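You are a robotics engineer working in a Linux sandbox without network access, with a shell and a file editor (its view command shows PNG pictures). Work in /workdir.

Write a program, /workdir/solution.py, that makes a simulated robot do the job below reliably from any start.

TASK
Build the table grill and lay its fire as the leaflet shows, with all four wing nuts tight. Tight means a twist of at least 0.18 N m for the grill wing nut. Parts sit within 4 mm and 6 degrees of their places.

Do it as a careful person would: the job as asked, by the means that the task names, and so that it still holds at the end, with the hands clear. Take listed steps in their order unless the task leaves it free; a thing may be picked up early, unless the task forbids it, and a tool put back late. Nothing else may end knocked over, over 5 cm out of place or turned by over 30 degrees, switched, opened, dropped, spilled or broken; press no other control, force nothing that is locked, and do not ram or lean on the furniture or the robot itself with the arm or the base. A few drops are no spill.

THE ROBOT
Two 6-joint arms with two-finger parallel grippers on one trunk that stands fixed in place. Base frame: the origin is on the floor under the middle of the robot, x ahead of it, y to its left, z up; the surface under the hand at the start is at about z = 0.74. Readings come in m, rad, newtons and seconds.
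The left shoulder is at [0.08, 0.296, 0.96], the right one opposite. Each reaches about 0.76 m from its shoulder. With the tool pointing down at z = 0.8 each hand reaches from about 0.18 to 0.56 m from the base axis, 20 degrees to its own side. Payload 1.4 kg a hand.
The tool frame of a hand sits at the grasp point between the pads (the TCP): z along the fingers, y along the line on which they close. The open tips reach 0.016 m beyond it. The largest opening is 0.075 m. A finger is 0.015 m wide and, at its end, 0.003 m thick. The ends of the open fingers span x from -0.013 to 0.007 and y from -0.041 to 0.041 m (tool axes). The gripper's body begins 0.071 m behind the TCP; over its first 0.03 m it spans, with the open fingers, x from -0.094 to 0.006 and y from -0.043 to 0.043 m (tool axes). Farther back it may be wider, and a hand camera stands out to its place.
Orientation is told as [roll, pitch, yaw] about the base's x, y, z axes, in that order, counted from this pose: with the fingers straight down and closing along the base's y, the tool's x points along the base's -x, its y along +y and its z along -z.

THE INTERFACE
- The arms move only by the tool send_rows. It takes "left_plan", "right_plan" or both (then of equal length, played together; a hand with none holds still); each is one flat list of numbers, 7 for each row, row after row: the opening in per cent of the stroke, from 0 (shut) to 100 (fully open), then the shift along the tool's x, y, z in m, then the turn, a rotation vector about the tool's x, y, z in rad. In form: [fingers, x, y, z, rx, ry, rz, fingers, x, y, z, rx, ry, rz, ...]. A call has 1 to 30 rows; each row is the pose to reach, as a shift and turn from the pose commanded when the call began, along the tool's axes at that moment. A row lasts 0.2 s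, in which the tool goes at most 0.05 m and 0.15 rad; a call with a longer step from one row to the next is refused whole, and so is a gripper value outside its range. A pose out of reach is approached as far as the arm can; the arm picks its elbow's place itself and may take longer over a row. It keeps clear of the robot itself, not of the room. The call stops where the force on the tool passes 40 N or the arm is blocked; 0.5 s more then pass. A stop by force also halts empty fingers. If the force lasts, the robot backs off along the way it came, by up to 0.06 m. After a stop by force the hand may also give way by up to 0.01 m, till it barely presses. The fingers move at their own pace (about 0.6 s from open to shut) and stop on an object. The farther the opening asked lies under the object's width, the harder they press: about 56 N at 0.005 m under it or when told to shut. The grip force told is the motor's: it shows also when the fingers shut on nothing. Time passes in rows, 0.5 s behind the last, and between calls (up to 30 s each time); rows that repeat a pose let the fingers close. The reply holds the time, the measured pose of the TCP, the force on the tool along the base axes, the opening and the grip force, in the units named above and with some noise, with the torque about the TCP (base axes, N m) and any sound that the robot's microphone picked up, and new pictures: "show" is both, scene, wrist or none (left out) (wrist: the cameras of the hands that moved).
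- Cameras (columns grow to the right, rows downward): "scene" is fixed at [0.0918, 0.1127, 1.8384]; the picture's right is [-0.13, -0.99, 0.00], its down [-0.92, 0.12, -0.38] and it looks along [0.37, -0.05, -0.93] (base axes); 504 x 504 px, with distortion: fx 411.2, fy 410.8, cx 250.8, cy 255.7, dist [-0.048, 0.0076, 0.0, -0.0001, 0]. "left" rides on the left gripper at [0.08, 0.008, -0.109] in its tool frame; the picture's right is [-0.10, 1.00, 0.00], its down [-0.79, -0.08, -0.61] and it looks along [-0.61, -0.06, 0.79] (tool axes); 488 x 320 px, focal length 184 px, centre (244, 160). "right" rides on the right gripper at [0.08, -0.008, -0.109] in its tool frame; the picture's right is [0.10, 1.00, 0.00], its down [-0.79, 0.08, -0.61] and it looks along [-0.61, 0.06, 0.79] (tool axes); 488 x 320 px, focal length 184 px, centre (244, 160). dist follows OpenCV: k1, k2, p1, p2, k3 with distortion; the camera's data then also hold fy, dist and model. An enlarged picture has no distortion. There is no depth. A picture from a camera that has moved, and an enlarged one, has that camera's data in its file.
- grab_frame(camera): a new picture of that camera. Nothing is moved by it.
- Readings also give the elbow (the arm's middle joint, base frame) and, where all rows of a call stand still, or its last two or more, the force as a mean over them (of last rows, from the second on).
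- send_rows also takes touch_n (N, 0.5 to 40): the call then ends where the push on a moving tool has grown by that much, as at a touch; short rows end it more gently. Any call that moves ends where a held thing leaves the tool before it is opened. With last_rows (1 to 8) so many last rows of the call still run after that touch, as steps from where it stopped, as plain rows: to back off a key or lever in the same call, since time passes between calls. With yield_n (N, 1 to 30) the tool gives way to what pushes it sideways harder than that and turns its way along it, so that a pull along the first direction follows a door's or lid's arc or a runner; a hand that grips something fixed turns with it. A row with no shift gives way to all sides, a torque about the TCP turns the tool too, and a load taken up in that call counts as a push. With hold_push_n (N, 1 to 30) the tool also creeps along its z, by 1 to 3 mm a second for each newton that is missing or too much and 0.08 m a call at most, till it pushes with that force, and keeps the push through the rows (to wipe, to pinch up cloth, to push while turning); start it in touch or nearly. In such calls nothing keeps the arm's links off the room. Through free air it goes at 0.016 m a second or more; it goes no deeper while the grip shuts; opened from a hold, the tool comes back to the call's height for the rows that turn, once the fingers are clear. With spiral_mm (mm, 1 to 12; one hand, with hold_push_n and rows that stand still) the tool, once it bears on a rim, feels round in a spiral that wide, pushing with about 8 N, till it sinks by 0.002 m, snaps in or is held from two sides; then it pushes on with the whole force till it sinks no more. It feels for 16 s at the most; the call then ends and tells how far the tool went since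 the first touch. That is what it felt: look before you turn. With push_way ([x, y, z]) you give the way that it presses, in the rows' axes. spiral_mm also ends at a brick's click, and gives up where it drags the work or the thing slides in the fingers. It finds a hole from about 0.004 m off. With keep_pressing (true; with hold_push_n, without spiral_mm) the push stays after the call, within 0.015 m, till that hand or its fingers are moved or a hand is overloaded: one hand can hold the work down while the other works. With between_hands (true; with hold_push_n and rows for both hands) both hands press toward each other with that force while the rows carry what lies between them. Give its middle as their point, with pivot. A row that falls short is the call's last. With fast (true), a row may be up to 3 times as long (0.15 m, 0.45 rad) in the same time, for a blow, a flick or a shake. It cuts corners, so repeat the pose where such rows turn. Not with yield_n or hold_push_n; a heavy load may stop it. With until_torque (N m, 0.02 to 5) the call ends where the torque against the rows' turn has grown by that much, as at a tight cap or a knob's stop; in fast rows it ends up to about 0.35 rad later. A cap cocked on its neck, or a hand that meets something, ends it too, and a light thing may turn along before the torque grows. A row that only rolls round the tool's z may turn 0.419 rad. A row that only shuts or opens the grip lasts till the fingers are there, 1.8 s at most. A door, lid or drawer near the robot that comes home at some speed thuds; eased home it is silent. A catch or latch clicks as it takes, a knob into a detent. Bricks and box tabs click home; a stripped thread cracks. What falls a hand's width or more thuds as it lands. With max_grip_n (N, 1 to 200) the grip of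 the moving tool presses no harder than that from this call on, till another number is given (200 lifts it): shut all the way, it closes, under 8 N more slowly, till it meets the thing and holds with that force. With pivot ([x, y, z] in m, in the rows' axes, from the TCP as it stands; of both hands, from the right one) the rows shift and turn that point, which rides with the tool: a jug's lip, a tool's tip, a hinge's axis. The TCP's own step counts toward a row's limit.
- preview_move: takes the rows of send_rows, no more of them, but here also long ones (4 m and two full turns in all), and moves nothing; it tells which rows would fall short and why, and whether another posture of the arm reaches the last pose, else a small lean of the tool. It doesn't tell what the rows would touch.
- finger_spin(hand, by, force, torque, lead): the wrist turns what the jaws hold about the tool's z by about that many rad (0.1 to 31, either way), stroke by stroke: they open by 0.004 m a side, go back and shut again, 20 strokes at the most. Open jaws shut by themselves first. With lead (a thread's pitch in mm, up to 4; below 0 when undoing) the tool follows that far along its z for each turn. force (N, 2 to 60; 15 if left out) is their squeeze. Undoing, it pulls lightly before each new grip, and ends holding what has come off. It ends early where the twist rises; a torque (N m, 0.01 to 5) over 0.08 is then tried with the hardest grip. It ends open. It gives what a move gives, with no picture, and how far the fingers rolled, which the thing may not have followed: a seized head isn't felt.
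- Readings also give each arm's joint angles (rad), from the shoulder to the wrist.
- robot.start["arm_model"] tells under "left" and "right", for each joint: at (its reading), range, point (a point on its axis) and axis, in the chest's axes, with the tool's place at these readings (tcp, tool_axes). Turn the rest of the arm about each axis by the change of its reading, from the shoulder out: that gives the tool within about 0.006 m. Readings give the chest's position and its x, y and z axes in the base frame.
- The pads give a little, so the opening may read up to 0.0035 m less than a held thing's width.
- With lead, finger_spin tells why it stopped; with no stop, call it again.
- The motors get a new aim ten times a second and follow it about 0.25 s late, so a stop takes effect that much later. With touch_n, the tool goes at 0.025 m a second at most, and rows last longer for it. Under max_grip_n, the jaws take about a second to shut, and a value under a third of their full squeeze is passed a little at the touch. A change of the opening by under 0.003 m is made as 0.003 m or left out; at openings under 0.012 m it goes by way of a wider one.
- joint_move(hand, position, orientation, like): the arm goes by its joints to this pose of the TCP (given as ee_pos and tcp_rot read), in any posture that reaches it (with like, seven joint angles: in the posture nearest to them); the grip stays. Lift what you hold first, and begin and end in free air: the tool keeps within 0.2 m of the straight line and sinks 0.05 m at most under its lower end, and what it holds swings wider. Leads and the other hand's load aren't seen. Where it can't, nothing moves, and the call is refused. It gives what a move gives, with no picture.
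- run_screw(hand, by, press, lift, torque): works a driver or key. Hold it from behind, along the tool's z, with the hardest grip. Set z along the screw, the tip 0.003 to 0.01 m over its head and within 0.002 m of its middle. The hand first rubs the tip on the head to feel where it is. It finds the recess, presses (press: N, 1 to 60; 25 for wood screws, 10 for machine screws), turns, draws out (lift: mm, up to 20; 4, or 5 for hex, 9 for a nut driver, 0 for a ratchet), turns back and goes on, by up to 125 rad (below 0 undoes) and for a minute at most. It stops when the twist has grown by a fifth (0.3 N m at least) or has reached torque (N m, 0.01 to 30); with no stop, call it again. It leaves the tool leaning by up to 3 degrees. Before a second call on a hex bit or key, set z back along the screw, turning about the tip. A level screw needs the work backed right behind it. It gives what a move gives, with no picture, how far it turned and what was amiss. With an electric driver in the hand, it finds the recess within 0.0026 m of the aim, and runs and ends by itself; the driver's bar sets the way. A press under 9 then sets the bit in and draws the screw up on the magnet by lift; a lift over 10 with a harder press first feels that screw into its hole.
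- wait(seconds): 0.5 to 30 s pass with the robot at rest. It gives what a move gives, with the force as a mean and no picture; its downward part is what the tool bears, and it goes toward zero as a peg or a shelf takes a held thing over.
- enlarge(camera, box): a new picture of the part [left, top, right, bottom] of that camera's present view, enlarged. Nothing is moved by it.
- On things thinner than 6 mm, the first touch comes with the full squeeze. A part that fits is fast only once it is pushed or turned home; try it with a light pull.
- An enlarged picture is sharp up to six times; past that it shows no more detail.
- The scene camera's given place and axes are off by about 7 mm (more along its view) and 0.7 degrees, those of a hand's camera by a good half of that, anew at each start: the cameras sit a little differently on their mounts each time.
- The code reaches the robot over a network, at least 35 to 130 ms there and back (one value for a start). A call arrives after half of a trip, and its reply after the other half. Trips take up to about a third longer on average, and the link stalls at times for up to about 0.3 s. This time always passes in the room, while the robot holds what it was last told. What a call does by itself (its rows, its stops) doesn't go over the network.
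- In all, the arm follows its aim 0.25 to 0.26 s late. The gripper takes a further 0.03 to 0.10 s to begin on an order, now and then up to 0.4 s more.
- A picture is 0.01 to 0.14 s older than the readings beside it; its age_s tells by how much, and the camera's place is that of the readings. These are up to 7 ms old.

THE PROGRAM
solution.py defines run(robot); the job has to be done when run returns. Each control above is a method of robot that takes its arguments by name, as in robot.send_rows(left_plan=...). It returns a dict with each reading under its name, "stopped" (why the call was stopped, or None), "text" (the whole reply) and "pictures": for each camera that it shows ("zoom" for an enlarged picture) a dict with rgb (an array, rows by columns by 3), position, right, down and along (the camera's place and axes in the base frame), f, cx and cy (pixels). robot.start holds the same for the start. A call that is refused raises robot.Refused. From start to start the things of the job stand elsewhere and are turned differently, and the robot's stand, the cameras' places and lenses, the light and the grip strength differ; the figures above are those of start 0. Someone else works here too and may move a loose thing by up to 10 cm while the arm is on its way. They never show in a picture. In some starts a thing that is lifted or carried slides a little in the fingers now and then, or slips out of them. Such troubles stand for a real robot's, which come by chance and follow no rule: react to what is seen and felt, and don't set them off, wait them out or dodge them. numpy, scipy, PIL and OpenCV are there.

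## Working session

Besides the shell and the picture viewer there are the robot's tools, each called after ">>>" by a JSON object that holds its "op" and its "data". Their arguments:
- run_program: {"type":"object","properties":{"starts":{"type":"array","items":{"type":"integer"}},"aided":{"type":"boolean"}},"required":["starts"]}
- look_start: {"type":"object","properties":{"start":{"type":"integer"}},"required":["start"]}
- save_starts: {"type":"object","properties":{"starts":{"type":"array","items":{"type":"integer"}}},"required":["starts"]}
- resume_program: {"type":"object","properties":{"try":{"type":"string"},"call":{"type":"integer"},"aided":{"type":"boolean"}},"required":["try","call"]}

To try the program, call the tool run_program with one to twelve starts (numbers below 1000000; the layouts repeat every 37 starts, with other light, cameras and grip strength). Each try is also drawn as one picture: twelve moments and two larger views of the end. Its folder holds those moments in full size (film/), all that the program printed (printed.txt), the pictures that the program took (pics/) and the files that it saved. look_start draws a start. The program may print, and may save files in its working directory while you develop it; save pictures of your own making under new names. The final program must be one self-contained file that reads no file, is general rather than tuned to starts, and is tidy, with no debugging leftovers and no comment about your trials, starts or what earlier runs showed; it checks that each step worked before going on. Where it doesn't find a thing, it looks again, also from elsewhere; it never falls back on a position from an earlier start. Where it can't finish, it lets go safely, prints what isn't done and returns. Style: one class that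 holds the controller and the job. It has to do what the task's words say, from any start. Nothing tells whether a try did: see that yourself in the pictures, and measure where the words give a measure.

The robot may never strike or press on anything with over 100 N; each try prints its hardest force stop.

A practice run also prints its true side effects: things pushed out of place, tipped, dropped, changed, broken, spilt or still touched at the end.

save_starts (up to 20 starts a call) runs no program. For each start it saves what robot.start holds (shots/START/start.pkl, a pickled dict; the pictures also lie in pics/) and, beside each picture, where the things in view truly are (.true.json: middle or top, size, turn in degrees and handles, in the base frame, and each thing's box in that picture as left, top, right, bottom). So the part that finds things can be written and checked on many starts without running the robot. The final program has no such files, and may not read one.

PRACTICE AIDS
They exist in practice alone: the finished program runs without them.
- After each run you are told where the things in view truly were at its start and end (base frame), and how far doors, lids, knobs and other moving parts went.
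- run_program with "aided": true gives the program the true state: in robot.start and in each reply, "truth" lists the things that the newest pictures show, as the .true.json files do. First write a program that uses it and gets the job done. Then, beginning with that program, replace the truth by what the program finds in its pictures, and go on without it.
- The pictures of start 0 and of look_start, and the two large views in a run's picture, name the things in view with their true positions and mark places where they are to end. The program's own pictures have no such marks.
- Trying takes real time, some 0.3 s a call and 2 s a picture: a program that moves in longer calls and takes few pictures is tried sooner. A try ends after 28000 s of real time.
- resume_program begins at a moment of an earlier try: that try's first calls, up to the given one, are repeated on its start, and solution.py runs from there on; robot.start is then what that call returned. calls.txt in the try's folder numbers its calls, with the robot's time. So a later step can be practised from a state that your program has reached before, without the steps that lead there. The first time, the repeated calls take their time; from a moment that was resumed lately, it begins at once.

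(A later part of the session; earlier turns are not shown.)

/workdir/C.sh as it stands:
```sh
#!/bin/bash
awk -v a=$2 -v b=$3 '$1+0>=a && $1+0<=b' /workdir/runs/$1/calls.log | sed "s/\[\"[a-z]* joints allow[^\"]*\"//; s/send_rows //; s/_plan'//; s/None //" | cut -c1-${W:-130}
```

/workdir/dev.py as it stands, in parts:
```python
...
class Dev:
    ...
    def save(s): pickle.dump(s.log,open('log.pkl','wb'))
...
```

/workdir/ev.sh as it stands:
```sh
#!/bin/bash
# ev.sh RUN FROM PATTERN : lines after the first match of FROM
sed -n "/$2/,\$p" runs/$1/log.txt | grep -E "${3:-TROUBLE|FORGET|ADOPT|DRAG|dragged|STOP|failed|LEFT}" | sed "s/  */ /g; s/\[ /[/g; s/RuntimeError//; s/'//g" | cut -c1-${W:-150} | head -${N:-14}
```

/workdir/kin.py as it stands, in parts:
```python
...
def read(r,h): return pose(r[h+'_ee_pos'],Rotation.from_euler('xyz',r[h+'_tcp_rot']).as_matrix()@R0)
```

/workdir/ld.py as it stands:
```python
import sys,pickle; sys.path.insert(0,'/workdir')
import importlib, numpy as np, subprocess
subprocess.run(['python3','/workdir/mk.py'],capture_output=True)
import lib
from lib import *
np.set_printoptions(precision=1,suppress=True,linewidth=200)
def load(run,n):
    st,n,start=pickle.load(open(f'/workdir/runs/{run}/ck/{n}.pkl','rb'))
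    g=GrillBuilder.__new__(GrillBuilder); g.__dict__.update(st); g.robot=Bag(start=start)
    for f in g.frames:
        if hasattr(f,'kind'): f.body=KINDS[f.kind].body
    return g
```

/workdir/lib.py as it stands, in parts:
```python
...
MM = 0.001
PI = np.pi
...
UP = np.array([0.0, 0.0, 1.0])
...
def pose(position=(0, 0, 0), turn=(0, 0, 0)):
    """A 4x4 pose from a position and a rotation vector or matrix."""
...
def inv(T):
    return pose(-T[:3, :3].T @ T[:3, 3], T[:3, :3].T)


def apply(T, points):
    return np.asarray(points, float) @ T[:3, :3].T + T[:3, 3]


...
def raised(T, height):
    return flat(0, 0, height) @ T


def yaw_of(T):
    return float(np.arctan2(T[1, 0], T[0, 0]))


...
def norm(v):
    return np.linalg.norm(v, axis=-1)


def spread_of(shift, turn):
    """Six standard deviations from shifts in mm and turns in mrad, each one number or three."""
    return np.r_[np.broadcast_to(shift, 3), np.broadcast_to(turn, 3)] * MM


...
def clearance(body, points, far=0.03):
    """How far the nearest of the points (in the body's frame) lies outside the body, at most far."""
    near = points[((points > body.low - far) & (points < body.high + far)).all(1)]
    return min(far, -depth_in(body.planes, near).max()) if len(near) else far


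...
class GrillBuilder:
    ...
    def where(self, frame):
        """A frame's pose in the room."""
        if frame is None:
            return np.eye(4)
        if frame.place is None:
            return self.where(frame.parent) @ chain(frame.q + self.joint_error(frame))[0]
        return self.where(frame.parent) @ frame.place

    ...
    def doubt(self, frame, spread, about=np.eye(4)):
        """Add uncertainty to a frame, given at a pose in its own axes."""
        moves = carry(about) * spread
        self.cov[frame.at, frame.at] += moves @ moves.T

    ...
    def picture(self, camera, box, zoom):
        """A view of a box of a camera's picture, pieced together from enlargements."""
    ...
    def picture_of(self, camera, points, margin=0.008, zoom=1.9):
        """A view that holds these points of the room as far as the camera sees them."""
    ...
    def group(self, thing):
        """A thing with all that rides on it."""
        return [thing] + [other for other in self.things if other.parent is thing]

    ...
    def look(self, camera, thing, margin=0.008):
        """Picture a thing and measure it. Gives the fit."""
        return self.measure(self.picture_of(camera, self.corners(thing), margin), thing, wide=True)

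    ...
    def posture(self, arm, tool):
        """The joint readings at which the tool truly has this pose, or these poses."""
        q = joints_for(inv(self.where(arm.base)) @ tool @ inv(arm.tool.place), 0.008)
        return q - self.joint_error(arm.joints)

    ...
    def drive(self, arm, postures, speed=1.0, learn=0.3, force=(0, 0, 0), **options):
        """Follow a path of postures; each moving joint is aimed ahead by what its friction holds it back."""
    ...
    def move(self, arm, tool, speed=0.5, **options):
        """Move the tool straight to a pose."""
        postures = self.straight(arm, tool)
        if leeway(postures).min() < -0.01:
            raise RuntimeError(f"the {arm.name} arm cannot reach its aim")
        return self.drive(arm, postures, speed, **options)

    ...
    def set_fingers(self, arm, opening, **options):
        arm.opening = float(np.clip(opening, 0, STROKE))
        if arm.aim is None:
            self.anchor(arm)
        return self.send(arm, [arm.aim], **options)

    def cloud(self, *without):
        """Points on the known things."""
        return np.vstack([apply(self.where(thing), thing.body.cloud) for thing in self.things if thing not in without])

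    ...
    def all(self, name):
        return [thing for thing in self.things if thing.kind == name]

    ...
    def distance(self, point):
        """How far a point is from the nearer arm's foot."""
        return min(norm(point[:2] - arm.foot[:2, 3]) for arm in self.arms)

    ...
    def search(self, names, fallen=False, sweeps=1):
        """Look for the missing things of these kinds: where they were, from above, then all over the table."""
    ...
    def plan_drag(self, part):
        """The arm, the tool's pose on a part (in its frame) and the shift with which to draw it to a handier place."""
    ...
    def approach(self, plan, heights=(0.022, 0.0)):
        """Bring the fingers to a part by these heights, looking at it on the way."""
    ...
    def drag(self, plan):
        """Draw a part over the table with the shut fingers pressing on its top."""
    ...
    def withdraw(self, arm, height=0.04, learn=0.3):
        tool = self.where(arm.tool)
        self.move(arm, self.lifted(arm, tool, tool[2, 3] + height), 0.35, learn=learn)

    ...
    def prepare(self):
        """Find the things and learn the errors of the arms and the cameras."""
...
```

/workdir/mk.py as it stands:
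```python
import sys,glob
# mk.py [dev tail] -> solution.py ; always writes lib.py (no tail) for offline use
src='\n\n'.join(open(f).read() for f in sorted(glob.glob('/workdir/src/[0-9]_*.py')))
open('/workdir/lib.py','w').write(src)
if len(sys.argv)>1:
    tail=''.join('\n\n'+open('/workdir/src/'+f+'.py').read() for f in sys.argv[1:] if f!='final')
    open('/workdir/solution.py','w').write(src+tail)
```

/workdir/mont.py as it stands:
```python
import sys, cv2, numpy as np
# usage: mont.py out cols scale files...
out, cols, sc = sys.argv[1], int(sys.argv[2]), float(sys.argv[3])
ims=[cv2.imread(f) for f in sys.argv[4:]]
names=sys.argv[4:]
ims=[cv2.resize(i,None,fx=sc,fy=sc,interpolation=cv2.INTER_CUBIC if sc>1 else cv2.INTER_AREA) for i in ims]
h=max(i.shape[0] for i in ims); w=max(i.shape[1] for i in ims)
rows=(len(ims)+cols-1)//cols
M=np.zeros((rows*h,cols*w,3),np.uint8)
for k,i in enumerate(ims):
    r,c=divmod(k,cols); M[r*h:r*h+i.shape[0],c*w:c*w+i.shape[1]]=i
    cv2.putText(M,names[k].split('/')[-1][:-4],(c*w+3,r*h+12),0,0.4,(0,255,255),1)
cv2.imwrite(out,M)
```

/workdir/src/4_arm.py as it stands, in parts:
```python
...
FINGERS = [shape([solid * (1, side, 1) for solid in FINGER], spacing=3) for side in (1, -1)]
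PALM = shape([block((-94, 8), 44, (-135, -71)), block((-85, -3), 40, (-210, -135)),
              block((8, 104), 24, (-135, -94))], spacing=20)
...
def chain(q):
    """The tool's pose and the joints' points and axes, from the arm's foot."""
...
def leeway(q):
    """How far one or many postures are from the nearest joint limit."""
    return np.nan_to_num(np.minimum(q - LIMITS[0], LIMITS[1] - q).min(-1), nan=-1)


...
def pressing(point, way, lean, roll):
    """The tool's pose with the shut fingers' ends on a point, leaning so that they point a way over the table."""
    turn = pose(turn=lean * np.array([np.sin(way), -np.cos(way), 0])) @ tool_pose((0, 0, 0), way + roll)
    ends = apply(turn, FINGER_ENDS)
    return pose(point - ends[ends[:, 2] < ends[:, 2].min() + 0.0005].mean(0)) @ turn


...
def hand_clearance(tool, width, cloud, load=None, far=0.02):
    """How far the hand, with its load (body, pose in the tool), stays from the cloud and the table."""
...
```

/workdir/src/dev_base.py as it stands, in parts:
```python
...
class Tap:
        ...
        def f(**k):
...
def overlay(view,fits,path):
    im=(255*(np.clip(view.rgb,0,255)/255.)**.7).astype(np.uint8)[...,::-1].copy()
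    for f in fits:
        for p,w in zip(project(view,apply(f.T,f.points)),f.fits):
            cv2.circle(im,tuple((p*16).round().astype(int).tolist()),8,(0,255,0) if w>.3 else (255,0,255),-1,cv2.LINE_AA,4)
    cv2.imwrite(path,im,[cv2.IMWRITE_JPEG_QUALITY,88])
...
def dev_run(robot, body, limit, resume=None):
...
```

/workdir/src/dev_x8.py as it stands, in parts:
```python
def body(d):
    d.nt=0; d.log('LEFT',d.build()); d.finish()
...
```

```bash
cd /workdir && N=24 W=210 ./ev.sh 052_start18 "DONE grate" "TROUBLE|FORGET|ADOPT|DRAG|dragged|STOP|forced"; ls runs/052_start18/film | tail -3;  python3 mont.py v/b.jpg 2 1.2 runs/052_start18/film/01*.png runs/052_start18/film/11*.png
```

```text
1330 1394s DRAG log 26 right [733.7 -89. ] by [-138.6 -57.4 0. ] z [74.7 23.4 -62.2] x [29.9 -95.4 -0. ]
1337 1409s forced [-0. -0. -0.] z 781.3 off [1.2 0.4 4.4] F [-6.8, -1.9, 2.1] w 0.0 21.7
1338 1411s forced [-0. -0. -4.8] z 778.9 off [1.6 1.1 2.1] F [-5.7, -1.8, 6.4] w 0.0 21.6
1339 1412s forced [-0. -0. -12.] z 774.9 off [-0.5 -0.7 -2. ] F [3.4, 1.1, 11.1] w 0.0 21.4
1340 1414s STOP stopped in row 9 (right hand): the force on the tool passed its limit at 40 N (the readings are from after the stop); the commanded pose is now the measured one
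1340 1414s forced [-2.8 -1.1 -12. ] z 752.0 off [100.4 37.4 -24.9] F [8.2, 5.9, -3.7] w 0.0 22.7
1342 1417s STOP stopped in row 9 (right hand): the force on the tool passed its limit at 42 N (the readings are from after the stop); the commanded pose is now the measured one
1342 1417s forced [-5. -2.1 -12. ] z 752.4 off [99.9 37.7 -24.4] F [8.9, 5.8, 1.9] w 0.0 24.1
1344 1420s STOP stopped in row 6 (right hand): the force on the tool passed its limit at 47 N (the readings are from after the stop); the commanded pose is now the measured one
1344 1420s forced [-7.2 -3. -12. ] z 751.7 off [99.5 37.6 -25.1] F [7.5, 4.7, 5.7] w 0.0 24.6
1347 1423s STOP stopped in row 4 (right hand): the force on the tool passed its limit at 40 N (the readings are from after the stop); the commanded pose is now the measured one
1348 1423s FORGET log 26 [696.3 -107.3 740. ]
1350 1425s STOP stopped in row 5 (right hand): the force on the tool passed its limit at 40 N (the readings are from after the stop); the commanded pose is now the measured one
1350 1425s TROUBLE log (the right arm was stopped on its way: stopped in row 5 (right hand): the force on the tool passed its limit at 40 N (the readings are from after the stop); the commanded pose is now the 
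1353 1428s STOP stopped in row 4 (right hand): the force on the tool passed its limit at 40 N (the readings are from after the stop); the commanded pose is now the measured one
1355 1431s STOP stopped in row 6 (right hand): the force on the tool passed its limit at 41 N (the readings are from after the stop); the commanded pose is now the measured one
1355 1431s TROUBLE in recover (the right arm was stopped on its way: stopped in row 6 (right hand): the force on the tool passed its limit at 41 N (the readings are from after the stop); the commanded pose is n
1358 1434s STOP stopped in row 4 (right hand): the force on the tool passed its limit at 40 N (the readings are from after the stop); the commanded pose is now the measured one
1360 1436s STOP stopped in row 5 (right hand): the force on the tool passed its limit at 40 N (the readings are from after the stop); the commanded pose is now the measured one
1360 1436s TROUBLE in recover (the right arm was stopped on its way: stopped in row 5 (right hand): the force on the tool passed its limit at 40 N (the readings are from after the stop); the commanded pose is n
1363 1440s STOP stopped in row 4 (right hand): the force on the tool passed its limit at 40 N (the readings are from after the stop); the commanded pose is now the measured one
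1365 1443s STOP stopped in row 5 (right hand): the force on the tool passed its limit at 40 N (the readings are from after the stop); the commanded pose is now the measured one
1365 1443s TROUBLE in recover (the right arm was stopped on its way: stopped in row 5 (right hand): the force on the tool passed its limit at 40 N (the readings are from after the stop); the commanded pose is n
1369 1447s STOP stopped in row 5 (right hand): the force on the tool passed its limit at 40 N (the readings are from after the stop); the commanded pose is now the measured one
09_1048s.png
10_1294s.png
11_1491s.png
```

View /workdir/v/b.jpg

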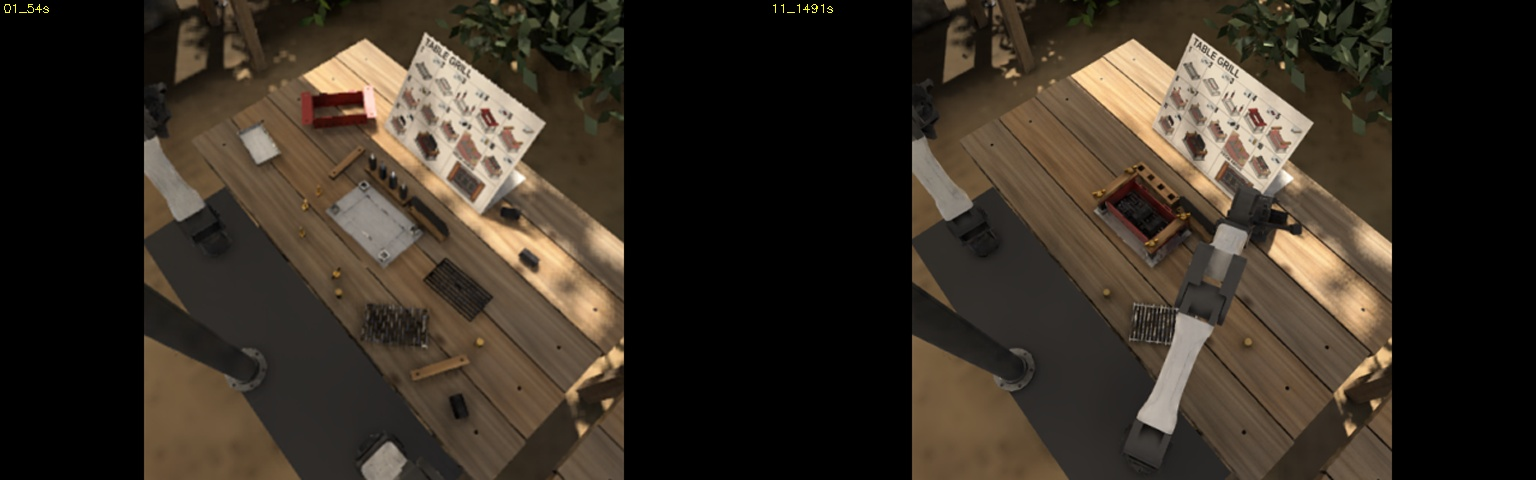

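```bash
cd /workdir && ls runs/052_start18/ck | sort -n | tail -2; cat > t35.py <<'E'
from ld import *
import json,glob
n=max(int(f.split('/')[-1][:-4]) for f in glob.glob('runs/052_start18/ck/*'))
g=load('052_start18',n); a=g.arms[1]; T=g.where(a.tool)
print(np.degrees(a.joints.q),T[:3]*1000)
for t in g.things:
    c=hand_clearance(T,0,apply(g.where(t),t.body.cloud),far=.05); P=apply(inv(T),apply(g.where(t),t.body.cloud))
    if t.kind in('leaflet','shield','shield stand'): print(t.name,g.where(t)[:3,3]*1000,np.degrees(yaw_of(g.where(t))),clearance(PALM,P,.1)*1000,clearance(FINGERS[0],np.c_[P[:,0],abs(P[:,1]),P[:,2]],.1)*1000)
for t in json.load(open('shots/18/pics/000_scene.true.json'))['things']:
    if 'shel' in t['name'] or 'leaf' in t['name']: print(t)
print(apply(a.foot,chain(a.joints.q)[1])*1000)
E
python3 t35.py; ./C.sh 052_start18 1330 1356 | cut -c1-60,190-300;  python3 mont.py v/b.jpg 3 0.8 runs/052_start18/o/133[3-6].jpg runs/052_start18/o/1348.jpg
```

```text
1330.pkl
1411.pkl
[ 24.4  74.3 -32.8 -89.3 -12.1  98.4] [[ 366.3 -506.1  780.8  705.6]
 [-880.6 -459.7  115.2  -92.6]
 [ 300.6 -729.8 -614.   782. ]]
leaflet 11 [686.3 178.9 740. ] -1.0645274489346932 65.76276101425813 30.977033252990996
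shield stand 16 [539.9  40.5 740. ] -90.34777130979009 26.013894208591985 21.879788179989465
shield 17 [539.9  40.5 744. ] -90.34777130979009 16.058389087137666 29.28746215774451
[[  60.1 -300.   919. ]
 [  78.3 -291.7  960. ]
 [ 309.6 -186.6 1031.6]
 [ 513.   -94.1  914.6]
 [ 562.9  -71.4  864.9]
 [ 562.9  -71.4  864.9]]
1331 1399.7 {'left: 19} [1.2, 6.9, 1.7] [0.04, 0.02, 0.02] 0
1332 1405.7 {'right: 27} [-8.2, -4.0, 2.7] [-0.05, 0.15, 0.0
1333 1406.5 joint_move {'hand': 'right'} [-8.1, -3.9, 2.2] [
1335 1407.9 {'right: 3} [-9.4, -3.7, 2.5] [0.04, 0.06, 0.06]
1337 1409.2 {'right: 3} [-6.8, -1.9, 2.1] [0.0, 0.11, 0.05] 
1338 1410.6 {'right: 4} [-5.7, -1.8, 6.4] [0.05, -0.13, 0.0]
1339 1411.8 {'right: 3} [3.4, 1.1, 11.1] [0.04, -0.12, 0.06]
1340 1414.2 {'right: 27} stopped in row 9 (right hand): the 
1341 1415.0 joint_move {'hand': 'right'} [7.0, 6.9, -3.2] [-
1342 1417.2 {'right: 26} stopped in row 9 (right hand): the 
1343 1418.0 joint_move {'hand': 'right'} [5.6, 4.2, -0.4] [-
1344 1419.8 {'right: 24} stopped in row 6 (right hand): the 
1345 1420.6 joint_move {'hand': 'right'} [11.4, 5.6, -1.2] [
1346 1421.4 {'right: 1} [18.6, 8.2, -2.9] [-1.35, 2.33, -1.8
1347 1422.7 {'right: 4} stopped in row 4 (right hand): the f
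1349 1423.7 joint_move {'hand': 'right'} [8.9, 4.3, 0.2] [-1
1350 1425.2 {'right: 18} stopped in row 5 (right hand): the 
1351 1426.0 joint_move {'hand': 'right'} [11.9, 5.1, -2.4] [
1352 1426.8 {'right: 1} [10.1, 4.5, -0.3] [-0.97, 1.63, -1.5
1353 1428.2 {'right: 4} stopped in row 4 (right hand): the f
1354 1429.0 joint_move {'hand': 'right'} [6.1, 2.5, 0.0] [-1
1355 1431.0 {'right: 18} stopped in row 6 (right hand): the 
1356 1431.8 joint_move {'hand': 'right'} [11.1, 6.0, -3.9] [
```

View /workdir/v/b.jpg

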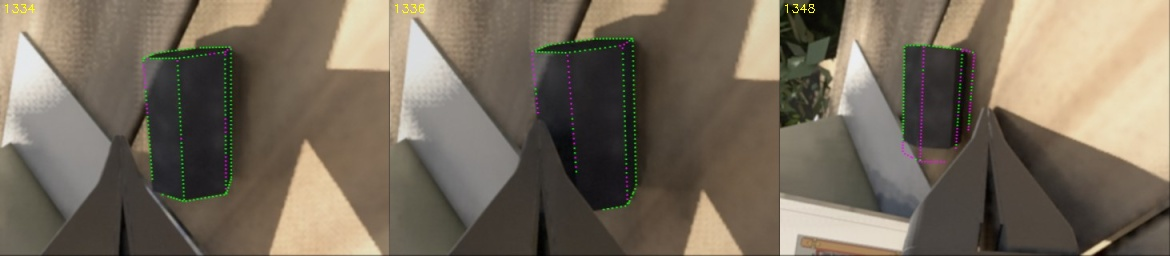

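```bash
cd /workdir && python3 - <<'E'
from PIL import Image
im=Image.open('runs/052_start18/film.png').convert('RGB').crop((0,600,1280,1000)); im.save('v/b.jpg',quality=90)
import re
for l in open('runs/052_start18/calls.log'):
    n=int(l.split()[0])
    if 1339<=n<=1356 or n>1404:
        m=re.search(r"(\[[-0-9., ]+\] \[[-0-9., ]+\])",l); print(n,l.split()[2],m.group(1), re.findall(r"row \d+",l)[:1], l[m.end():][:330] if n in(1340,1347) else '')
E
```

```text
1339 send_rows [3.4, 1.1, 11.1] [0.04, -0.12, 0.06] [] 
1340 send_rows [8.2, 5.9, -3.7] [-2.32, 0.15, -2.34] ['row 9']  0.0 22.7 ["right joints allow a turn about the tool's z of: [3.491, -0.524]", 'stops so far: 1, the hardest at 40 N', 'stopped in row 9 (right hand): the force on the tool passed its limit at 40 N (the readings are from after the stop); the commanded pose is now the measured one']

1341 joint_move [7.0, 6.9, -3.2] [-2.27, 0.2, -2.32] [] 
1342 send_rows [8.9, 5.8, 1.9] [-1.13, 2.12, -1.89] ['row 9'] 
1343 joint_move [5.6, 4.2, -0.4] [-1.51, 1.43, -1.95] [] 
1344 send_rows [7.5, 4.7, 5.7] [-0.9, 2.5, -1.71] ['row 6'] 
1345 joint_move [11.4, 5.6, -1.2] [-1.43, 2.11, -2.0] [] 
1346 send_rows [18.6, 8.2, -2.9] [-1.35, 2.33, -1.85] [] 
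1347 send_rows [10.7, 5.5, -0.7] [-1.15, 2.29, -1.78] ['row 4']  0.0 24.4 ["right joints allow a turn about the tool's z of: [3.665, -0.349]", 'stops so far: 4, the hardest at 47 N', 'stopped in row 4 (right hand): the force on the tool passed its limit at 40 N (the readings are from after the stop); the commanded pose is now the measured one']

1349 joint_move [8.9, 4.3, 0.2] [-1.18, 2.36, -1.76] [] 
1350 send_rows [6.4, 6.5, -2.6] [-1.28, 1.19, -1.74] ['row 5'] 
1351 joint_move [11.9, 5.1, -2.4] [-1.01, 1.59, -1.61] [] 
1352 send_rows [10.1, 4.5, -0.3] [-0.97, 1.63, -1.51] [] 
1353 send_rows [6.1, 3.8, -0.5] [-1.07, 1.43, -1.69] ['row 4'] 
1354 joint_move [6.1, 2.5, 0.0] [-1.04, 1.53, -1.61] [] 
1355 send_rows [5.1, 4.4, -4.7] [-2.2, -0.36, -1.89] ['row 6'] 
1356 joint_move [11.1, 6.0, -3.9] [-1.35, 1.17, -1.49] [] 
1405 joint_move [8.4, 3.5, -0.8] [-0.95, 1.66, -1.35] [] 
1406 send_rows [8.8, 4.4, -1.0] [-0.91, 1.71, -1.31] [] 
1407 send_rows [6.4, 3.0, -1.7] [-0.96, 1.42, -1.41] ['row 4'] 
1408 joint_move [6.1, 3.0, -0.1] [-0.95, 1.51, -1.55] [] 
1409 send_rows [5.4, 2.1, -0.4] [-0.96, 1.51, -1.11] ['row 5'] 
1410 joint_move [11.8, 5.5, -1.8] [-1.01, 1.56, -1.31] [] 
1411 send_rows [0.8, 1.7, -1.4] [-1.01, 1.1, -1.54] ['row 3'] 
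```

View /workdir/v/b.jpg

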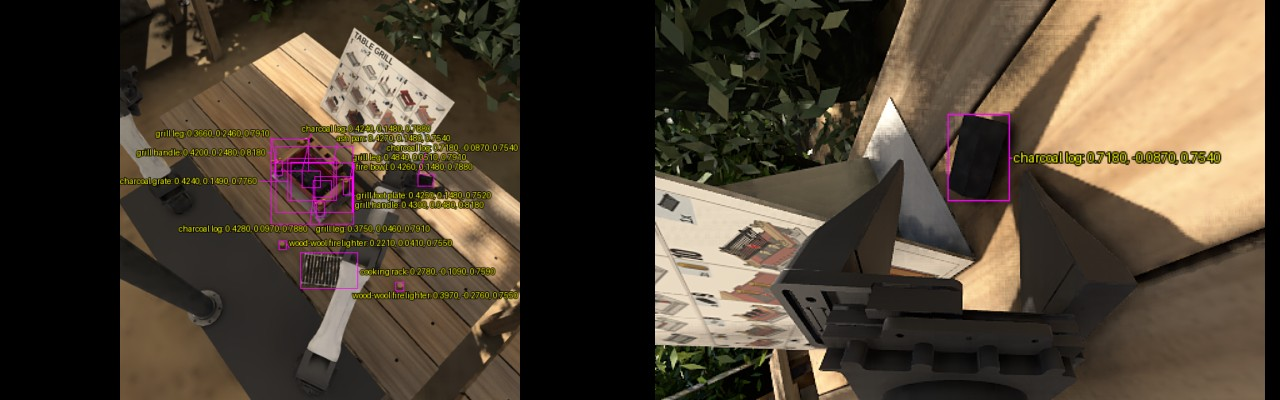

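```bash
cd /workdir && cat > src/dev_x11.py <<'E'
def snap(d,arm,tag):
    T=d.where(arm.tool); v=d.picture_of(d.scene,apply(T,np.array([[0,0,.03],[0,0,-.25],[.1,0,-.1],[-.1,0,-.1]])),0.03,zoom=4)
    overlay(v,[],'o/%s_%04d.jpg'%(tag,v.n))
    v=d.picture(arm.camera,((0,0),(488,320)),1.01); overlay(v,[],'o/%sh_%04d.jpg'%(tag,v.n))
def trial(d,part,arm,point,lean,roll,press,length,pics=False):
    P=apply(d.where(part),np.array(point)*MM); w=(P-arm.foot[:3,3])*(1,1,0); w/=norm(w)
    tool=pressing(P,np.arctan2(w[1],w[0]),lean,roll)
    if leeway(d.posture(arm,np.array([tool,raised(tool,.025)]))).min()<0.02: d.log('TRIAL no reach',point,lean,roll); return
    c=hand_clearance(raised(tool,.004),0,d.cloud())
    if c<0: d.log('TRIAL no room',point,lean,roll,c); return
    plan=Bag(arm=arm,part=part,take=inv(d.where(part))@tool,opening=0)
    d.approach(plan,(0.006,)); a=d.where(part); s=d.where(arm.tool); tool=raised(a@plan.take,-.003)
    for share in (0,.4,1): d.move(arm,tool,.15,learn=0,force=-UP*press*share)
    if pics: snap(d,arm,'a')
    d.move(arm,pose(-w*length)@tool,.15,learn=0,force=(-w*.25-UP)*press)
    if pics: snap(d,arm,'b')
    F=d.reply[arm.name+'_contact_force'],d.reply[arm.name+'_ft_torque']
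    d.drive(arm,[arm.joints.q],learn=0); m=(d.where(arm.tool)-s)[:3,3]
    d.withdraw(arm,.03); part.place=pose(m*(.5,.5,0))@part.place
    d.doubt(part,spread_of((8,8,0),(0,0,120)),pose(turn=part.place[:3,:3].T)); f=d.look(arm.camera,part,.03)
    d.log('TRIAL',part.kind,point,lean,round(roll,1),press,'hand %.0f z %.0f part %.0f score %.2f'%(-m@w*1000,m[2]*1000,-(d.where(part)-a)[:3,3]@w*1000,f.score),F)
def body(d):
    d.prepare(); arm=d.arms[1]; g=d.all('grate')[0]; far=d.distance(g.place[:3,3])
    sy=np.sign(g.place[:2,1]@(arm.foot[:2,3]-g.place[:2,3]))
    if far>.7:
        for press in (24,12,18): trial(d,g,arm,(0,sy*28,5),.95,PI/2,press,.012,press==24)
    elif far>.58:
        for lean,roll,press in ((.8,PI/2,12),(.8,PI/2,24),(.4,PI/2,12),(.6,0,12),(.6,PI/2,12),(.4,PI/2,6),(.4,0,6)):
            trial(d,g,arm,(0,0,5),lean,roll,press,.008)
    else:
        log=max(d.all('log'),key=lambda t:d.distance(t.place[:3,3])); plan=d.plan_drag(log)
        try: d.drag(plan)
        except RuntimeError as e: d.log('TROUBLE',e)
        snap(d,arm,'c'); d.set_fingers(arm,.075); snap(d,arm,'d'); d.log('F',d.reply['right_contact_force'],d.reply['right_ft_torque'])
def run(robot): dev_run(robot,body,900)
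E
python3 mk.py dev_base dev_show dev_x11
```

```text
(no output)
```

>>> {"op": "run_program", "data": {"starts": [16,17,18]}}

```text
start 16: the program ran to its end; ended at 159 s after 161 calls; force stops 0; side effects: none; picture: runs/053_start16/film.png
truly, at the start (base frame, m): grill foot plate middle [0.431, 0.071, 0.752], turned -86.0 degrees; ash pan middle [0.385, 0.446, 0.748], turned -112.0 degrees; grill leg middle [0.585, 0.231, 0.789], turned -90.0 degrees; grill leg middle [0.585, 0.187, 0.789], turned -90.0 degrees; grill leg middle [0.585, 0.143, 0.789], turned -90.0 degrees; grill leg middle [0.585, 0.099, 0.789], turned -90.0 degrees; fire bowl middle [0.637, 0.445, 0.762], turned -167.0 degrees; grill handle middle [0.295, 0.27, 0.747], turned 171.0 degrees; grill handle middle [0.281, -0.014, 0.747], turned 12.0 degrees; charcoal grate middle [0.674, -0.275, 0.747], turned -11.0 degrees; charcoal log middle [0.534, -0.164, 0.754], turned 18.0 degrees; charcoal log middle [0.647, -0.379, 0.754], turned -158.0 degrees; charcoal log middle [0.485, -0.363, 0.754], turned -168.0 degrees; wood-wool firelighter middle [0.387, -0.287, 0.755], turned -124.0 degrees; wood-wool firelighter middle [0.282, -0.222, 0.755], turned -43.0 degrees; cooking rack middle [0.412, -0.154, 0.759], turned 96.0 degrees
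truly, at the end (base frame, m): grill foot plate middle [0.431, 0.071, 0.752], turned -86.0 degrees; ash pan middle [0.385, 0.446, 0.748], turned -112.0 degrees; grill leg middle [0.585, 0.231, 0.789], turned -90.0 degrees; grill leg middle [0.585, 0.187, 0.789], turned -90.0 degrees; grill leg middle [0.585, 0.143, 0.789], turned -90.0 degrees; grill leg middle [0.585, 0.099, 0.789], turned -90.0 degrees; fire bowl middle [0.637, 0.445, 0.762], turned -167.0 degrees; grill handle middle [0.295, 0.27, 0.747], turned 171.0 degrees; grill handle middle [0.281, -0.014, 0.747], turned 12.0 degrees; charcoal grate middle [0.658, -0.276, 0.747], turned -10.0 degrees; charcoal log middle [0.534, -0.164, 0.754], turned 18.0 degrees; charcoal log middle [0.647, -0.379, 0.754], turned -158.0 degrees; charcoal log middle [0.485, -0.363, 0.754], turned -168.0 degrees; wood-wool firelighter middle [0.387, -0.287, 0.755], turned -124.0 degrees; wood-wool firelighter middle [0.282, -0.222, 0.755], turned -43.0 degrees; cooking rack middle [0.412, -0.154, 0.759], turned 96.0 degrees

start 17: the program ran to its end; ended at 140 s after 116 calls; force stops 0; side effects: none; picture: runs/053_start17/film.png
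truly, at the start (base frame, m): grill foot plate middle [0.493, 0.18, 0.752], turned -96.0 degrees; ash pan middle [0.465, 0.609, 0.748], turned -82.0 degrees; grill leg middle [0.635, 0.331, 0.789], turned -90.0 degrees; grill leg middle [0.635, 0.287, 0.789], turned -90.0 degrees; grill leg middle [0.635, 0.243, 0.789], turned -90.0 degrees; grill leg middle [0.635, 0.199, 0.789], turned -90.0 degrees; fire bowl middle [0.753, 0.56, 0.762], turned 51.0 degrees; grill handle middle [0.418, 0.359, 0.747], turned -112.0 degrees; grill handle middle [0.347, 0.166, 0.747], turned -24.0 degrees; charcoal grate middle [0.79, -0.172, 0.747], turned -80.0 degrees; charcoal log middle [0.5, -0.353, 0.754], turned 32.0 degrees; charcoal log middle [0.42, -0.199, 0.754], turned -26.0 degrees; charcoal log middle [0.521, -0.207, 0.754], turned -174.0 degrees; wood-wool firelighter middle [0.498, -0.275, 0.755], turned 8.0 degrees; wood-wool firelighter middle [0.35, 0.067, 0.755], turned 180.0 degrees; cooking rack middle [0.527, -0.057, 0.759], turned 73.0 degrees
truly, at the end (base frame, m): grill foot plate middle [0.493, 0.18, 0.752], turned -96.0 degrees; ash pan middle [0.465, 0.609, 0.748], turned -82.0 degrees; grill leg middle [0.635, 0.331, 0.789], turned -90.0 degrees; grill leg middle [0.635, 0.287, 0.789], turned -90.0 degrees; grill leg middle [0.635, 0.243, 0.789], turned -90.0 degrees; grill leg middle [0.635, 0.199, 0.789], turned -90.0 degrees; fire bowl middle [0.753, 0.56, 0.762], turned 51.0 degrees; grill handle middle [0.418, 0.359, 0.747], turned -112.0 degrees; grill handle middle [0.347, 0.166, 0.747], turned -24.0 degrees; charcoal grate middle [0.776, -0.175, 0.747], turned -81.0 degrees; charcoal log middle [0.5, -0.353, 0.754], turned 32.0 degrees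; charcoal log middle [0.42, -0.199, 0.754], turned -26.0 degrees; charcoal log middle [0.521, -0.207, 0.754], turned -174.0 degrees; wood-wool firelighter middle [0.498, -0.275, 0.755], turned 8.0 degrees; wood-wool firelighter middle [0.35, 0.067, 0.755], turned 180.0 degrees; cooking rack middle [0.527, -0.057, 0.759], turned 73.0 degrees

start 18: the program ran to its end; ended at 123 s after 96 calls; force stops 5, the hardest at 48 N; side effects: shelter grill is still touched; picture: runs/053_start18/film.png
truly, at the start (base frame, m): grill foot plate middle [0.425, 0.148, 0.752], turned -87.0 degrees; ash pan middle [0.334, 0.59, 0.748], turned 82.0 degrees; grill leg middle [0.535, 0.281, 0.789], turned -90.0 degrees; grill leg middle [0.535, 0.237, 0.789], turned -90.0 degrees; grill leg middle [0.535, 0.193, 0.789], turned -90.0 degrees; grill leg middle [0.535, 0.149, 0.789], turned -90.0 degrees; fire bowl middle [0.6, 0.527, 0.762], turned -34.0 degrees; grill handle middle [0.495, 0.355, 0.747], turned -81.0 degrees; grill handle middle [0.288, -0.255, 0.747], turned -114.0 degrees; charcoal grate middle [0.461, -0.142, 0.747], turned -85.0 degrees; charcoal log middle [0.26, -0.345, 0.754], turned -26.0 degrees; charcoal log middle [0.66, -0.206, 0.754], turned 3.0 degrees; charcoal log middle [0.725, -0.084, 0.754], turned -144.0 degrees; wood-wool firelighter middle [0.221, 0.041, 0.755], turned -148.0 degrees; wood-wool firelighter middle [0.397, -0.276, 0.755], turned 150.0 degrees; cooking rack middle [0.278, -0.109, 0.759], turned -47.0 degrees
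truly, at the end (base frame, m): grill foot plate middle [0.425, 0.148, 0.752], turned -87.0 degrees; ash pan middle [0.334, 0.59, 0.748], turned 82.0 degrees; grill leg middle [0.535, 0.281, 0.789], turned -90.0 degrees; grill leg middle [0.535, 0.237, 0.789], turned -90.0 degrees; grill leg middle [0.535, 0.193, 0.789], turned -90.0 degrees; grill leg middle [0.535, 0.149, 0.789], turned -90.0 degrees; fire bowl middle [0.6, 0.527, 0.762], turned -34.0 degrees; grill handle middle [0.495, 0.355, 0.747], turned -81.0 degrees; grill handle middle [0.288, -0.255, 0.747], turned -114.0 degrees; charcoal grate middle [0.461, -0.142, 0.747], turned -85.0 degrees; charcoal log middle [0.26, -0.345, 0.754], turned -26.0 degrees; charcoal log middle [0.66, -0.206, 0.754], turned 3.0 degrees; charcoal log middle [0.718, -0.087, 0.754], turned -145.0 degrees; wood-wool firelighter middle [0.221, 0.041, 0.755], turned -148.0 degrees; wood-wool firelighter middle [0.397, -0.276, 0.755], turned 150.0 degrees; cooking rack middle [0.278, -0.109, 0.759], turned -47.0 degrees
```

```bash
cd /workdir; grep -h "TRIAL\|Error" runs/053_start1[67]/log.txt; grep -E "forced|STOP| F " runs/053_start18/log.txt | cut -c1-130; python3 mont.py v/b.jpg 2 1.0 runs/053_start18/o/c_*.jpg runs/053_start18/o/d_*.jpg runs/053_start18/o/ch*.jpg runs/053_start18/o/dh*.jpg
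```

```text
75 94s TRIAL grate (0, 0, 5) 0.8 1.6 12 hand -0 z -5 part 3 score 0.66 ([9.9, 0.2, 8.1], [0.13, 0.09, -0.09])
91 107s TRIAL grate (0, 0, 5) 0.8 1.6 24 hand 5 z -7 part 14 score 0.65 ([-8.0, -1.2, 5.6], [0.04, -0.08, 0.01])
108 118s TRIAL grate (0, 0, 5) 0.4 1.6 12 hand 1 z -6 part 0 score 0.70 ([11.3, 1.4, 9.0], [0.06, -0.13, 0.01])
125 133s TRIAL grate (0, 0, 5) 0.6 0 12 hand -4 z -7 part 0 score 0.62 ([10.1, -0.7, 9.0], [0.02, -0.09, 0.06])
142 146s TRIAL grate (0, 0, 5) 0.6 1.6 12 hand 3 z -8 part -0 score 0.68 ([8.3, 0.9, 8.3], [-0.01, -0.27, -0.04])
161 158s TRIAL grate (0, 0, 5) 0.4 1.6 6 hand -2 z -2 part 0 score 0.69 ([14.1, 1.1, 2.5], [-0.02, -0.02, 0.01])
161 158s TRIAL no reach (0, 0, 5) 0.4 0
86 114s TRIAL grate (0, np.float64(-28.0), 5) 0.95 1.6 24 hand -0 z -5 part 9 score 0.71 ([-11.8, -4.0, 7.8], [0.14, 0.11, -0.1])
101 127s TRIAL grate (0, np.float64(-28.0), 5) 0.95 1.6 12 hand 13 z -10 part 1 score 0.71 ([7.6, 1.0, 8.7], [0.11, -0.17, 0.0])
116 140s TRIAL grate (0, np.float64(-28.0), 5) 0.95 1.6 18 hand 11 z -4 part 4 score 0.73 ([12.0, 3.1, 12.8], [0.12, -0.13, 0.05])
77 105s   forced [-0. -0. -0.] z 780.5 off [1.  0.4 3.7] F [-7.2, -3.0, 4.0] w 0.0 39.5
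78 107s   forced [-0.  -0.  -4.8] z 778.6 off [ 0.3 -0.5  1.7] F [-1.4, 0.0, 6.2] w 0.0 39.7
79 108s   forced [ -0.  -0. -12.] z 774.4 off [-1.5 -1.5 -2.4] F [-10.9, -3.9, 15.0] w 0.0 38.9
80 110s    STOP stopped in row 10 (right hand): the force on the tool passed its limit at 40 N (the readings are from after the st
80 110s   forced [ -2.8  -1.1 -12. ] z 751.8 off [ 98.7  38.6 -25. ] F [7.1, 6.4, -4.6] w 0.0 40.7
82 113s    STOP stopped in row 8 (right hand): the force on the tool passed its limit at 41 N (the readings are from after the sto
82 113s   forced [ -5.   -2.1 -12. ] z 751.7 off [ 97.9  38.7 -25.1] F [8.9, 5.3, 1.8] w 0.0 40.7
84 116s    STOP stopped in row 6 (right hand): the force on the tool passed its limit at 48 N (the readings are from after the sto
84 116s   forced [ -7.2  -3.  -12. ] z 751.5 off [ 98.   39.1 -25.3] F [6.1, 4.9, 5.2] w 0.0 41.7
87 119s    STOP stopped in row 4 (right hand): the force on the tool passed its limit at 40 N (the readings are from after the sto
90 121s    STOP stopped in row 5 (right hand): the force on the tool passed its limit at 40 N (the readings are from after the sto
96 123s F [10.5, 5.5, -1.3] [-0.97, 1.66, -1.44]
```

View /workdir/v/b.jpg

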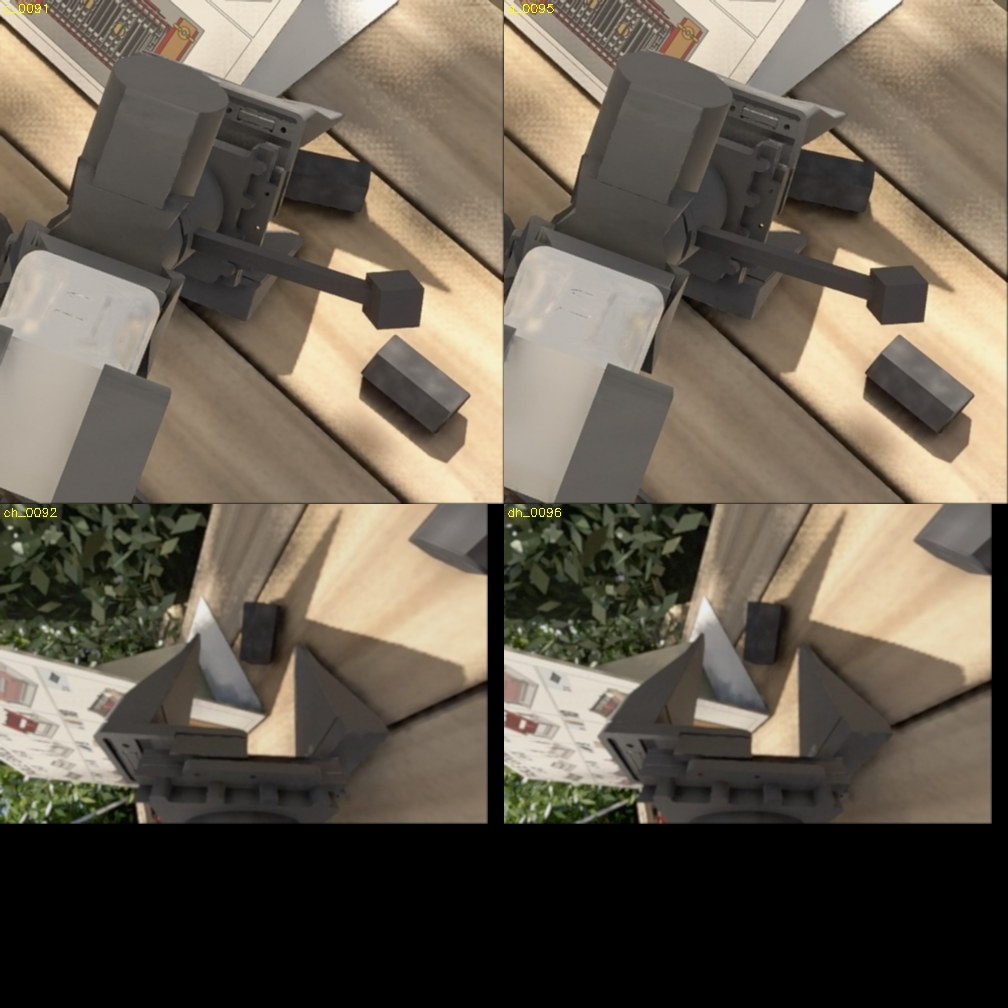

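```bash
cd /workdir && grep -hE "forced|TRIAL|STOP" runs/053_start16/log.txt | head -15 | sed "s/  */ /g"| cut -c1-120;  grep -hE "forced|TRIAL|STOP" runs/053_start17/log.txt | sed "s/  */ /g"| cut -c1-120; sed -n '/^7[0-9] /p' runs/053_start17/calls.log | cut -c1-420
```

```text
66 88s forced [-0. -0. -0.] z 759.4 off [ 1.7 -0.8 4.2] F [-5.8, -1.2, 2.8] w 0.0 43.0
67 89s forced [-0. -0. -4.8] z 757.6 off [ 0.8 -0.4 2.4] F [-0.9, 0.1, 8.0] w 0.0 43.2
68 90s forced [ -0. -0. -12.] z 754.4 off [-1.6 -0.9 -0.7] F [-6.7, -2.1, 15.1] w 0.0 42.9
69 91s forced [ -3. -0.1 -12. ] z 752.8 off [ 0.8 -0.8 -2.3] F [9.9, 0.2, 8.1] w 0.0 42.5
75 94s TRIAL grate (0, 0, 5) 0.8 1.6 12 hand -0 z -5 part 3 score 0.66 ([9.9, 0.2, 8.1], [0.13, 0.09, -0.09])
83 99s forced [-0. -0. -0.] z 758.9 off [2. 0.2 3.8] F [-7.9, -0.6, 3.3] w 0.0 42.7
84 100s forced [-0. -0. -9.6] z 756.0 off [-0.5 0.6 0.9] F [-6.2, -1.6, 12.8] w 0.0 43.3
85 102s forced [ -0. -0. -24.] z 743.8 off [ -8.3 -1. -11.4] F [-6.5, -1.7, 27.1] w 0.0 43.1
86 104s STOP stopped in row 5 (right hand): the arm was blocked (hand on something outside); the commanded pose is now t
86 104s forced [ -6. -0.2 -24. ] z 757.1 off [ 2.6 -2.7 2. ] F [-8.0, -1.2, 5.6] w 0.0 43.5
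91 107s TRIAL grate (0, 0, 5) 0.8 1.6 24 hand 5 z -7 part 14 score 0.65 ([-8.0, -1.2, 5.6], [0.04, -0.08, 0.01])
99 112s forced [-0. -0. -0.] z 760.9 off [1.8 0.9 3.1] F [-8.9, -0.3, 1.9] w 0.0 42.7
100 114s forced [-0. -0. -4.8] z 760.0 off [0.7 0.5 2.2] F [-7.6, -0.8, 7.1] w 0.0 43.1
101 115s forced [ -0. -0. -12.] z 758.6 off [-1.3 1.1 0.8] F [-6.2, -0.1, 14.0] w 0.0 43.0
102 116s forced [ -3. -0.1 -12. ] z 758.7 off [4.3 1.1 0.9] F [11.3, 1.4, 9.0] w 0.0 42.7
73 103s forced [-0. -0. -0.] z 757.2 off [ 2.5 -1.3 3.6] F [2.6, -0.4, -0.1] w 0.0 45.1
74 104s forced [-0. -0. -9.6] z 750.5 off [-0.2 -0.1 -3.1] F [6.2, 0.5, 5.9] w 0.0 44.9
75 107s STOP stopped in row 6 (right hand): the arm was blocked (hand on something outside); the commanded pose is now t
75 107s forced [ -0. -0. -24.] z 754.9 off [ 2.1 -3.3 1.3] F [-8.7, -3.1, 4.7] w 0.0 45.0
79 111s STOP stopped in row 11 (right hand): the arm was blocked (hand on something outside); the commanded pose is now 
79 111s forced [ -5.9 -1.1 -24. ] z 755.3 off [ 7.8 -3.1 1.7] F [-11.8, -4.0, 7.8] w 0.0 44.7
86 114s TRIAL grate (0, np.float64(-28.0), 5) 0.95 1.6 24 hand -0 z -5 part 9 score 0.71 ([-11.8, -4.0, 7.8], [0.14, 0.1
94 120s forced [-0. -0. -0.] z 756.3 off [ 0.3 -0.5 2.7] F [-6.0, -1.4, 3.4] w 0.0 45.6
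95 122s forced [-0. -0. -4.8] z 753.2 off [-0.3 -0.1 -0.4] F [-6.8, -1.7, 7.8] w 0.0 44.9
96 122s forced [ -0. -0. -12.] z 748.2 off [-1.9 -1.5 -5.4] F [-0.4, 0.4, 11.8] w 0.0 44.8
97 124s forced [ -3. -0.5 -12. ] z 748.5 off [-2.3 -0.9 -5.1] F [7.6, 1.0, 8.7] w 0.0 44.8
101 127s TRIAL grate (0, np.float64(-28.0), 5) 0.95 1.6 12 hand 13 z -10 part 1 score 0.71 ([7.6, 1.0, 8.7], [0.11, -0.1
109 132s forced [-0. -0. -0.] z 757.4 off [0.9 0.1 3.8] F [-4.6, -0.6, 2.5] w 0.0 45.2
110 134s forced [-0. -0. -7.2] z 751.3 off [-1. 1.5 -2.3] F [-5.3, -1.6, 10.0] w 0.0 45.1
111 135s forced [ -0. -0. -18.] z 745.1 off [-3.9 -0.4 -8.5] F [2.5, 0.9, 13.8] w 0.0 45.6
112 137s forced [ -4.4 -0.8 -18. ] z 742.9 off [ -6.7 1.4 -10.7] F [12.0, 3.1, 12.8] w 0.0 45.3
116 140s TRIAL grate (0, np.float64(-28.0), 5) 0.95 1.6 18 hand 11 z -4 part 4 score 0.73 ([12.0, 3.1, 12.8], [0.12, -0.
70 101.2 send_rows {'right_plan': 3} None [4.1, 0.8, 0.8] [0.03, 0.12, 0.0] 0.0 45.0 ["right joints allow a turn about the tool's z of: [3.665, -0.349]"]
73 102.9 send_rows {'right_plan': 3} None [2.6, -0.4, -0.1] [0.01, 0.14, 0.06] 0.0 45.1 ["right joints allow a turn about the tool's z of: [3.665, -0.349]"]
74 104.5 send_rows {'right_plan': 5} None [6.2, 0.5, 5.9] [0.01, -0.13, -0.05] 0.0 44.9 ["right joints allow a turn about the tool's z of: [3.665, -0.524]"]
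75 107.0 send_rows {'right_plan': 6} stopped in row 6 (right hand): the arm was blocked (hand on something outside); the commanded pose is now the measured one [-8.7, -3.1, 4.7] [0.13, 0.06, -0.01] 0.0 45.0 ["right joints allow a turn about the tool's z of: [3.665, -0.349]", 'stops so far: 1', 'stopped in row 6 (right hand): the arm was blocked (hand on something outside); the commanded pose is now the measured one']
78 108.1 joint_move {'hand': 'right'} None [-0.6, 1.0, -1.3] [-0.02, -0.07, -0.07] 0.0 45.2 ['stops so far: 1']
79 111.0 send_rows {'right_plan': 12} stopped in row 11 (right hand): the arm was blocked (hand on something outside); the commanded pose is now the measured one [-11.8, -4.0, 7.8] [0.14, 0.11, -0.1] 0.0 44.7 ["right joints allow a turn about the tool's z of: [3.665, -0.524]", 'stops so far: 2', 'stopped in row 11 (right hand): the arm was blocked (hand on something outside); the commanded pose is now the measured on
```

```bash
cd /workdir && python3 - <<'E'
s=open('src/dev_x11.py').read()
s=s.replace("force=(-w*.25-UP)*press","force=(-w*.5*np.sign(length)-UP)*press").replace("spread_of((8,8,0),(0,0,120))","spread_of((12,12,0),(0,0,120))")
i=s.index("def body")
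s=s[:i]+'''def body(d):
    d.prepare(); arm=d.arms[1]; g=d.all('grate')[0]
    log=sorted(d.all('log'),key=lambda t:abs(d.distance(t.place[:3,3])-.56))[0]
    for part,z in ((g,5),(log,27.7)):
      for lean,roll,press,l in ((.6,0,12,.02),(.5,PI/2,12,.02),(.5,PI/2,7,.02),(.5,0,7,.02),(.2,PI/2,12,.02))[:5 if part is g else 4]:
        try: trial(d,part,arm,(0,0,z),lean,roll,min(press,9) if part is log else press,l*(1 if part is g else .7))
        except RuntimeError as e: d.log('TRIAL',e); break
def run(robot): dev_run(robot,body,900)
'''
open('src/dev_x11.py','w').write(s)
E
python3 mk.py dev_base dev_show dev_x11
```

```text
(no output)
```

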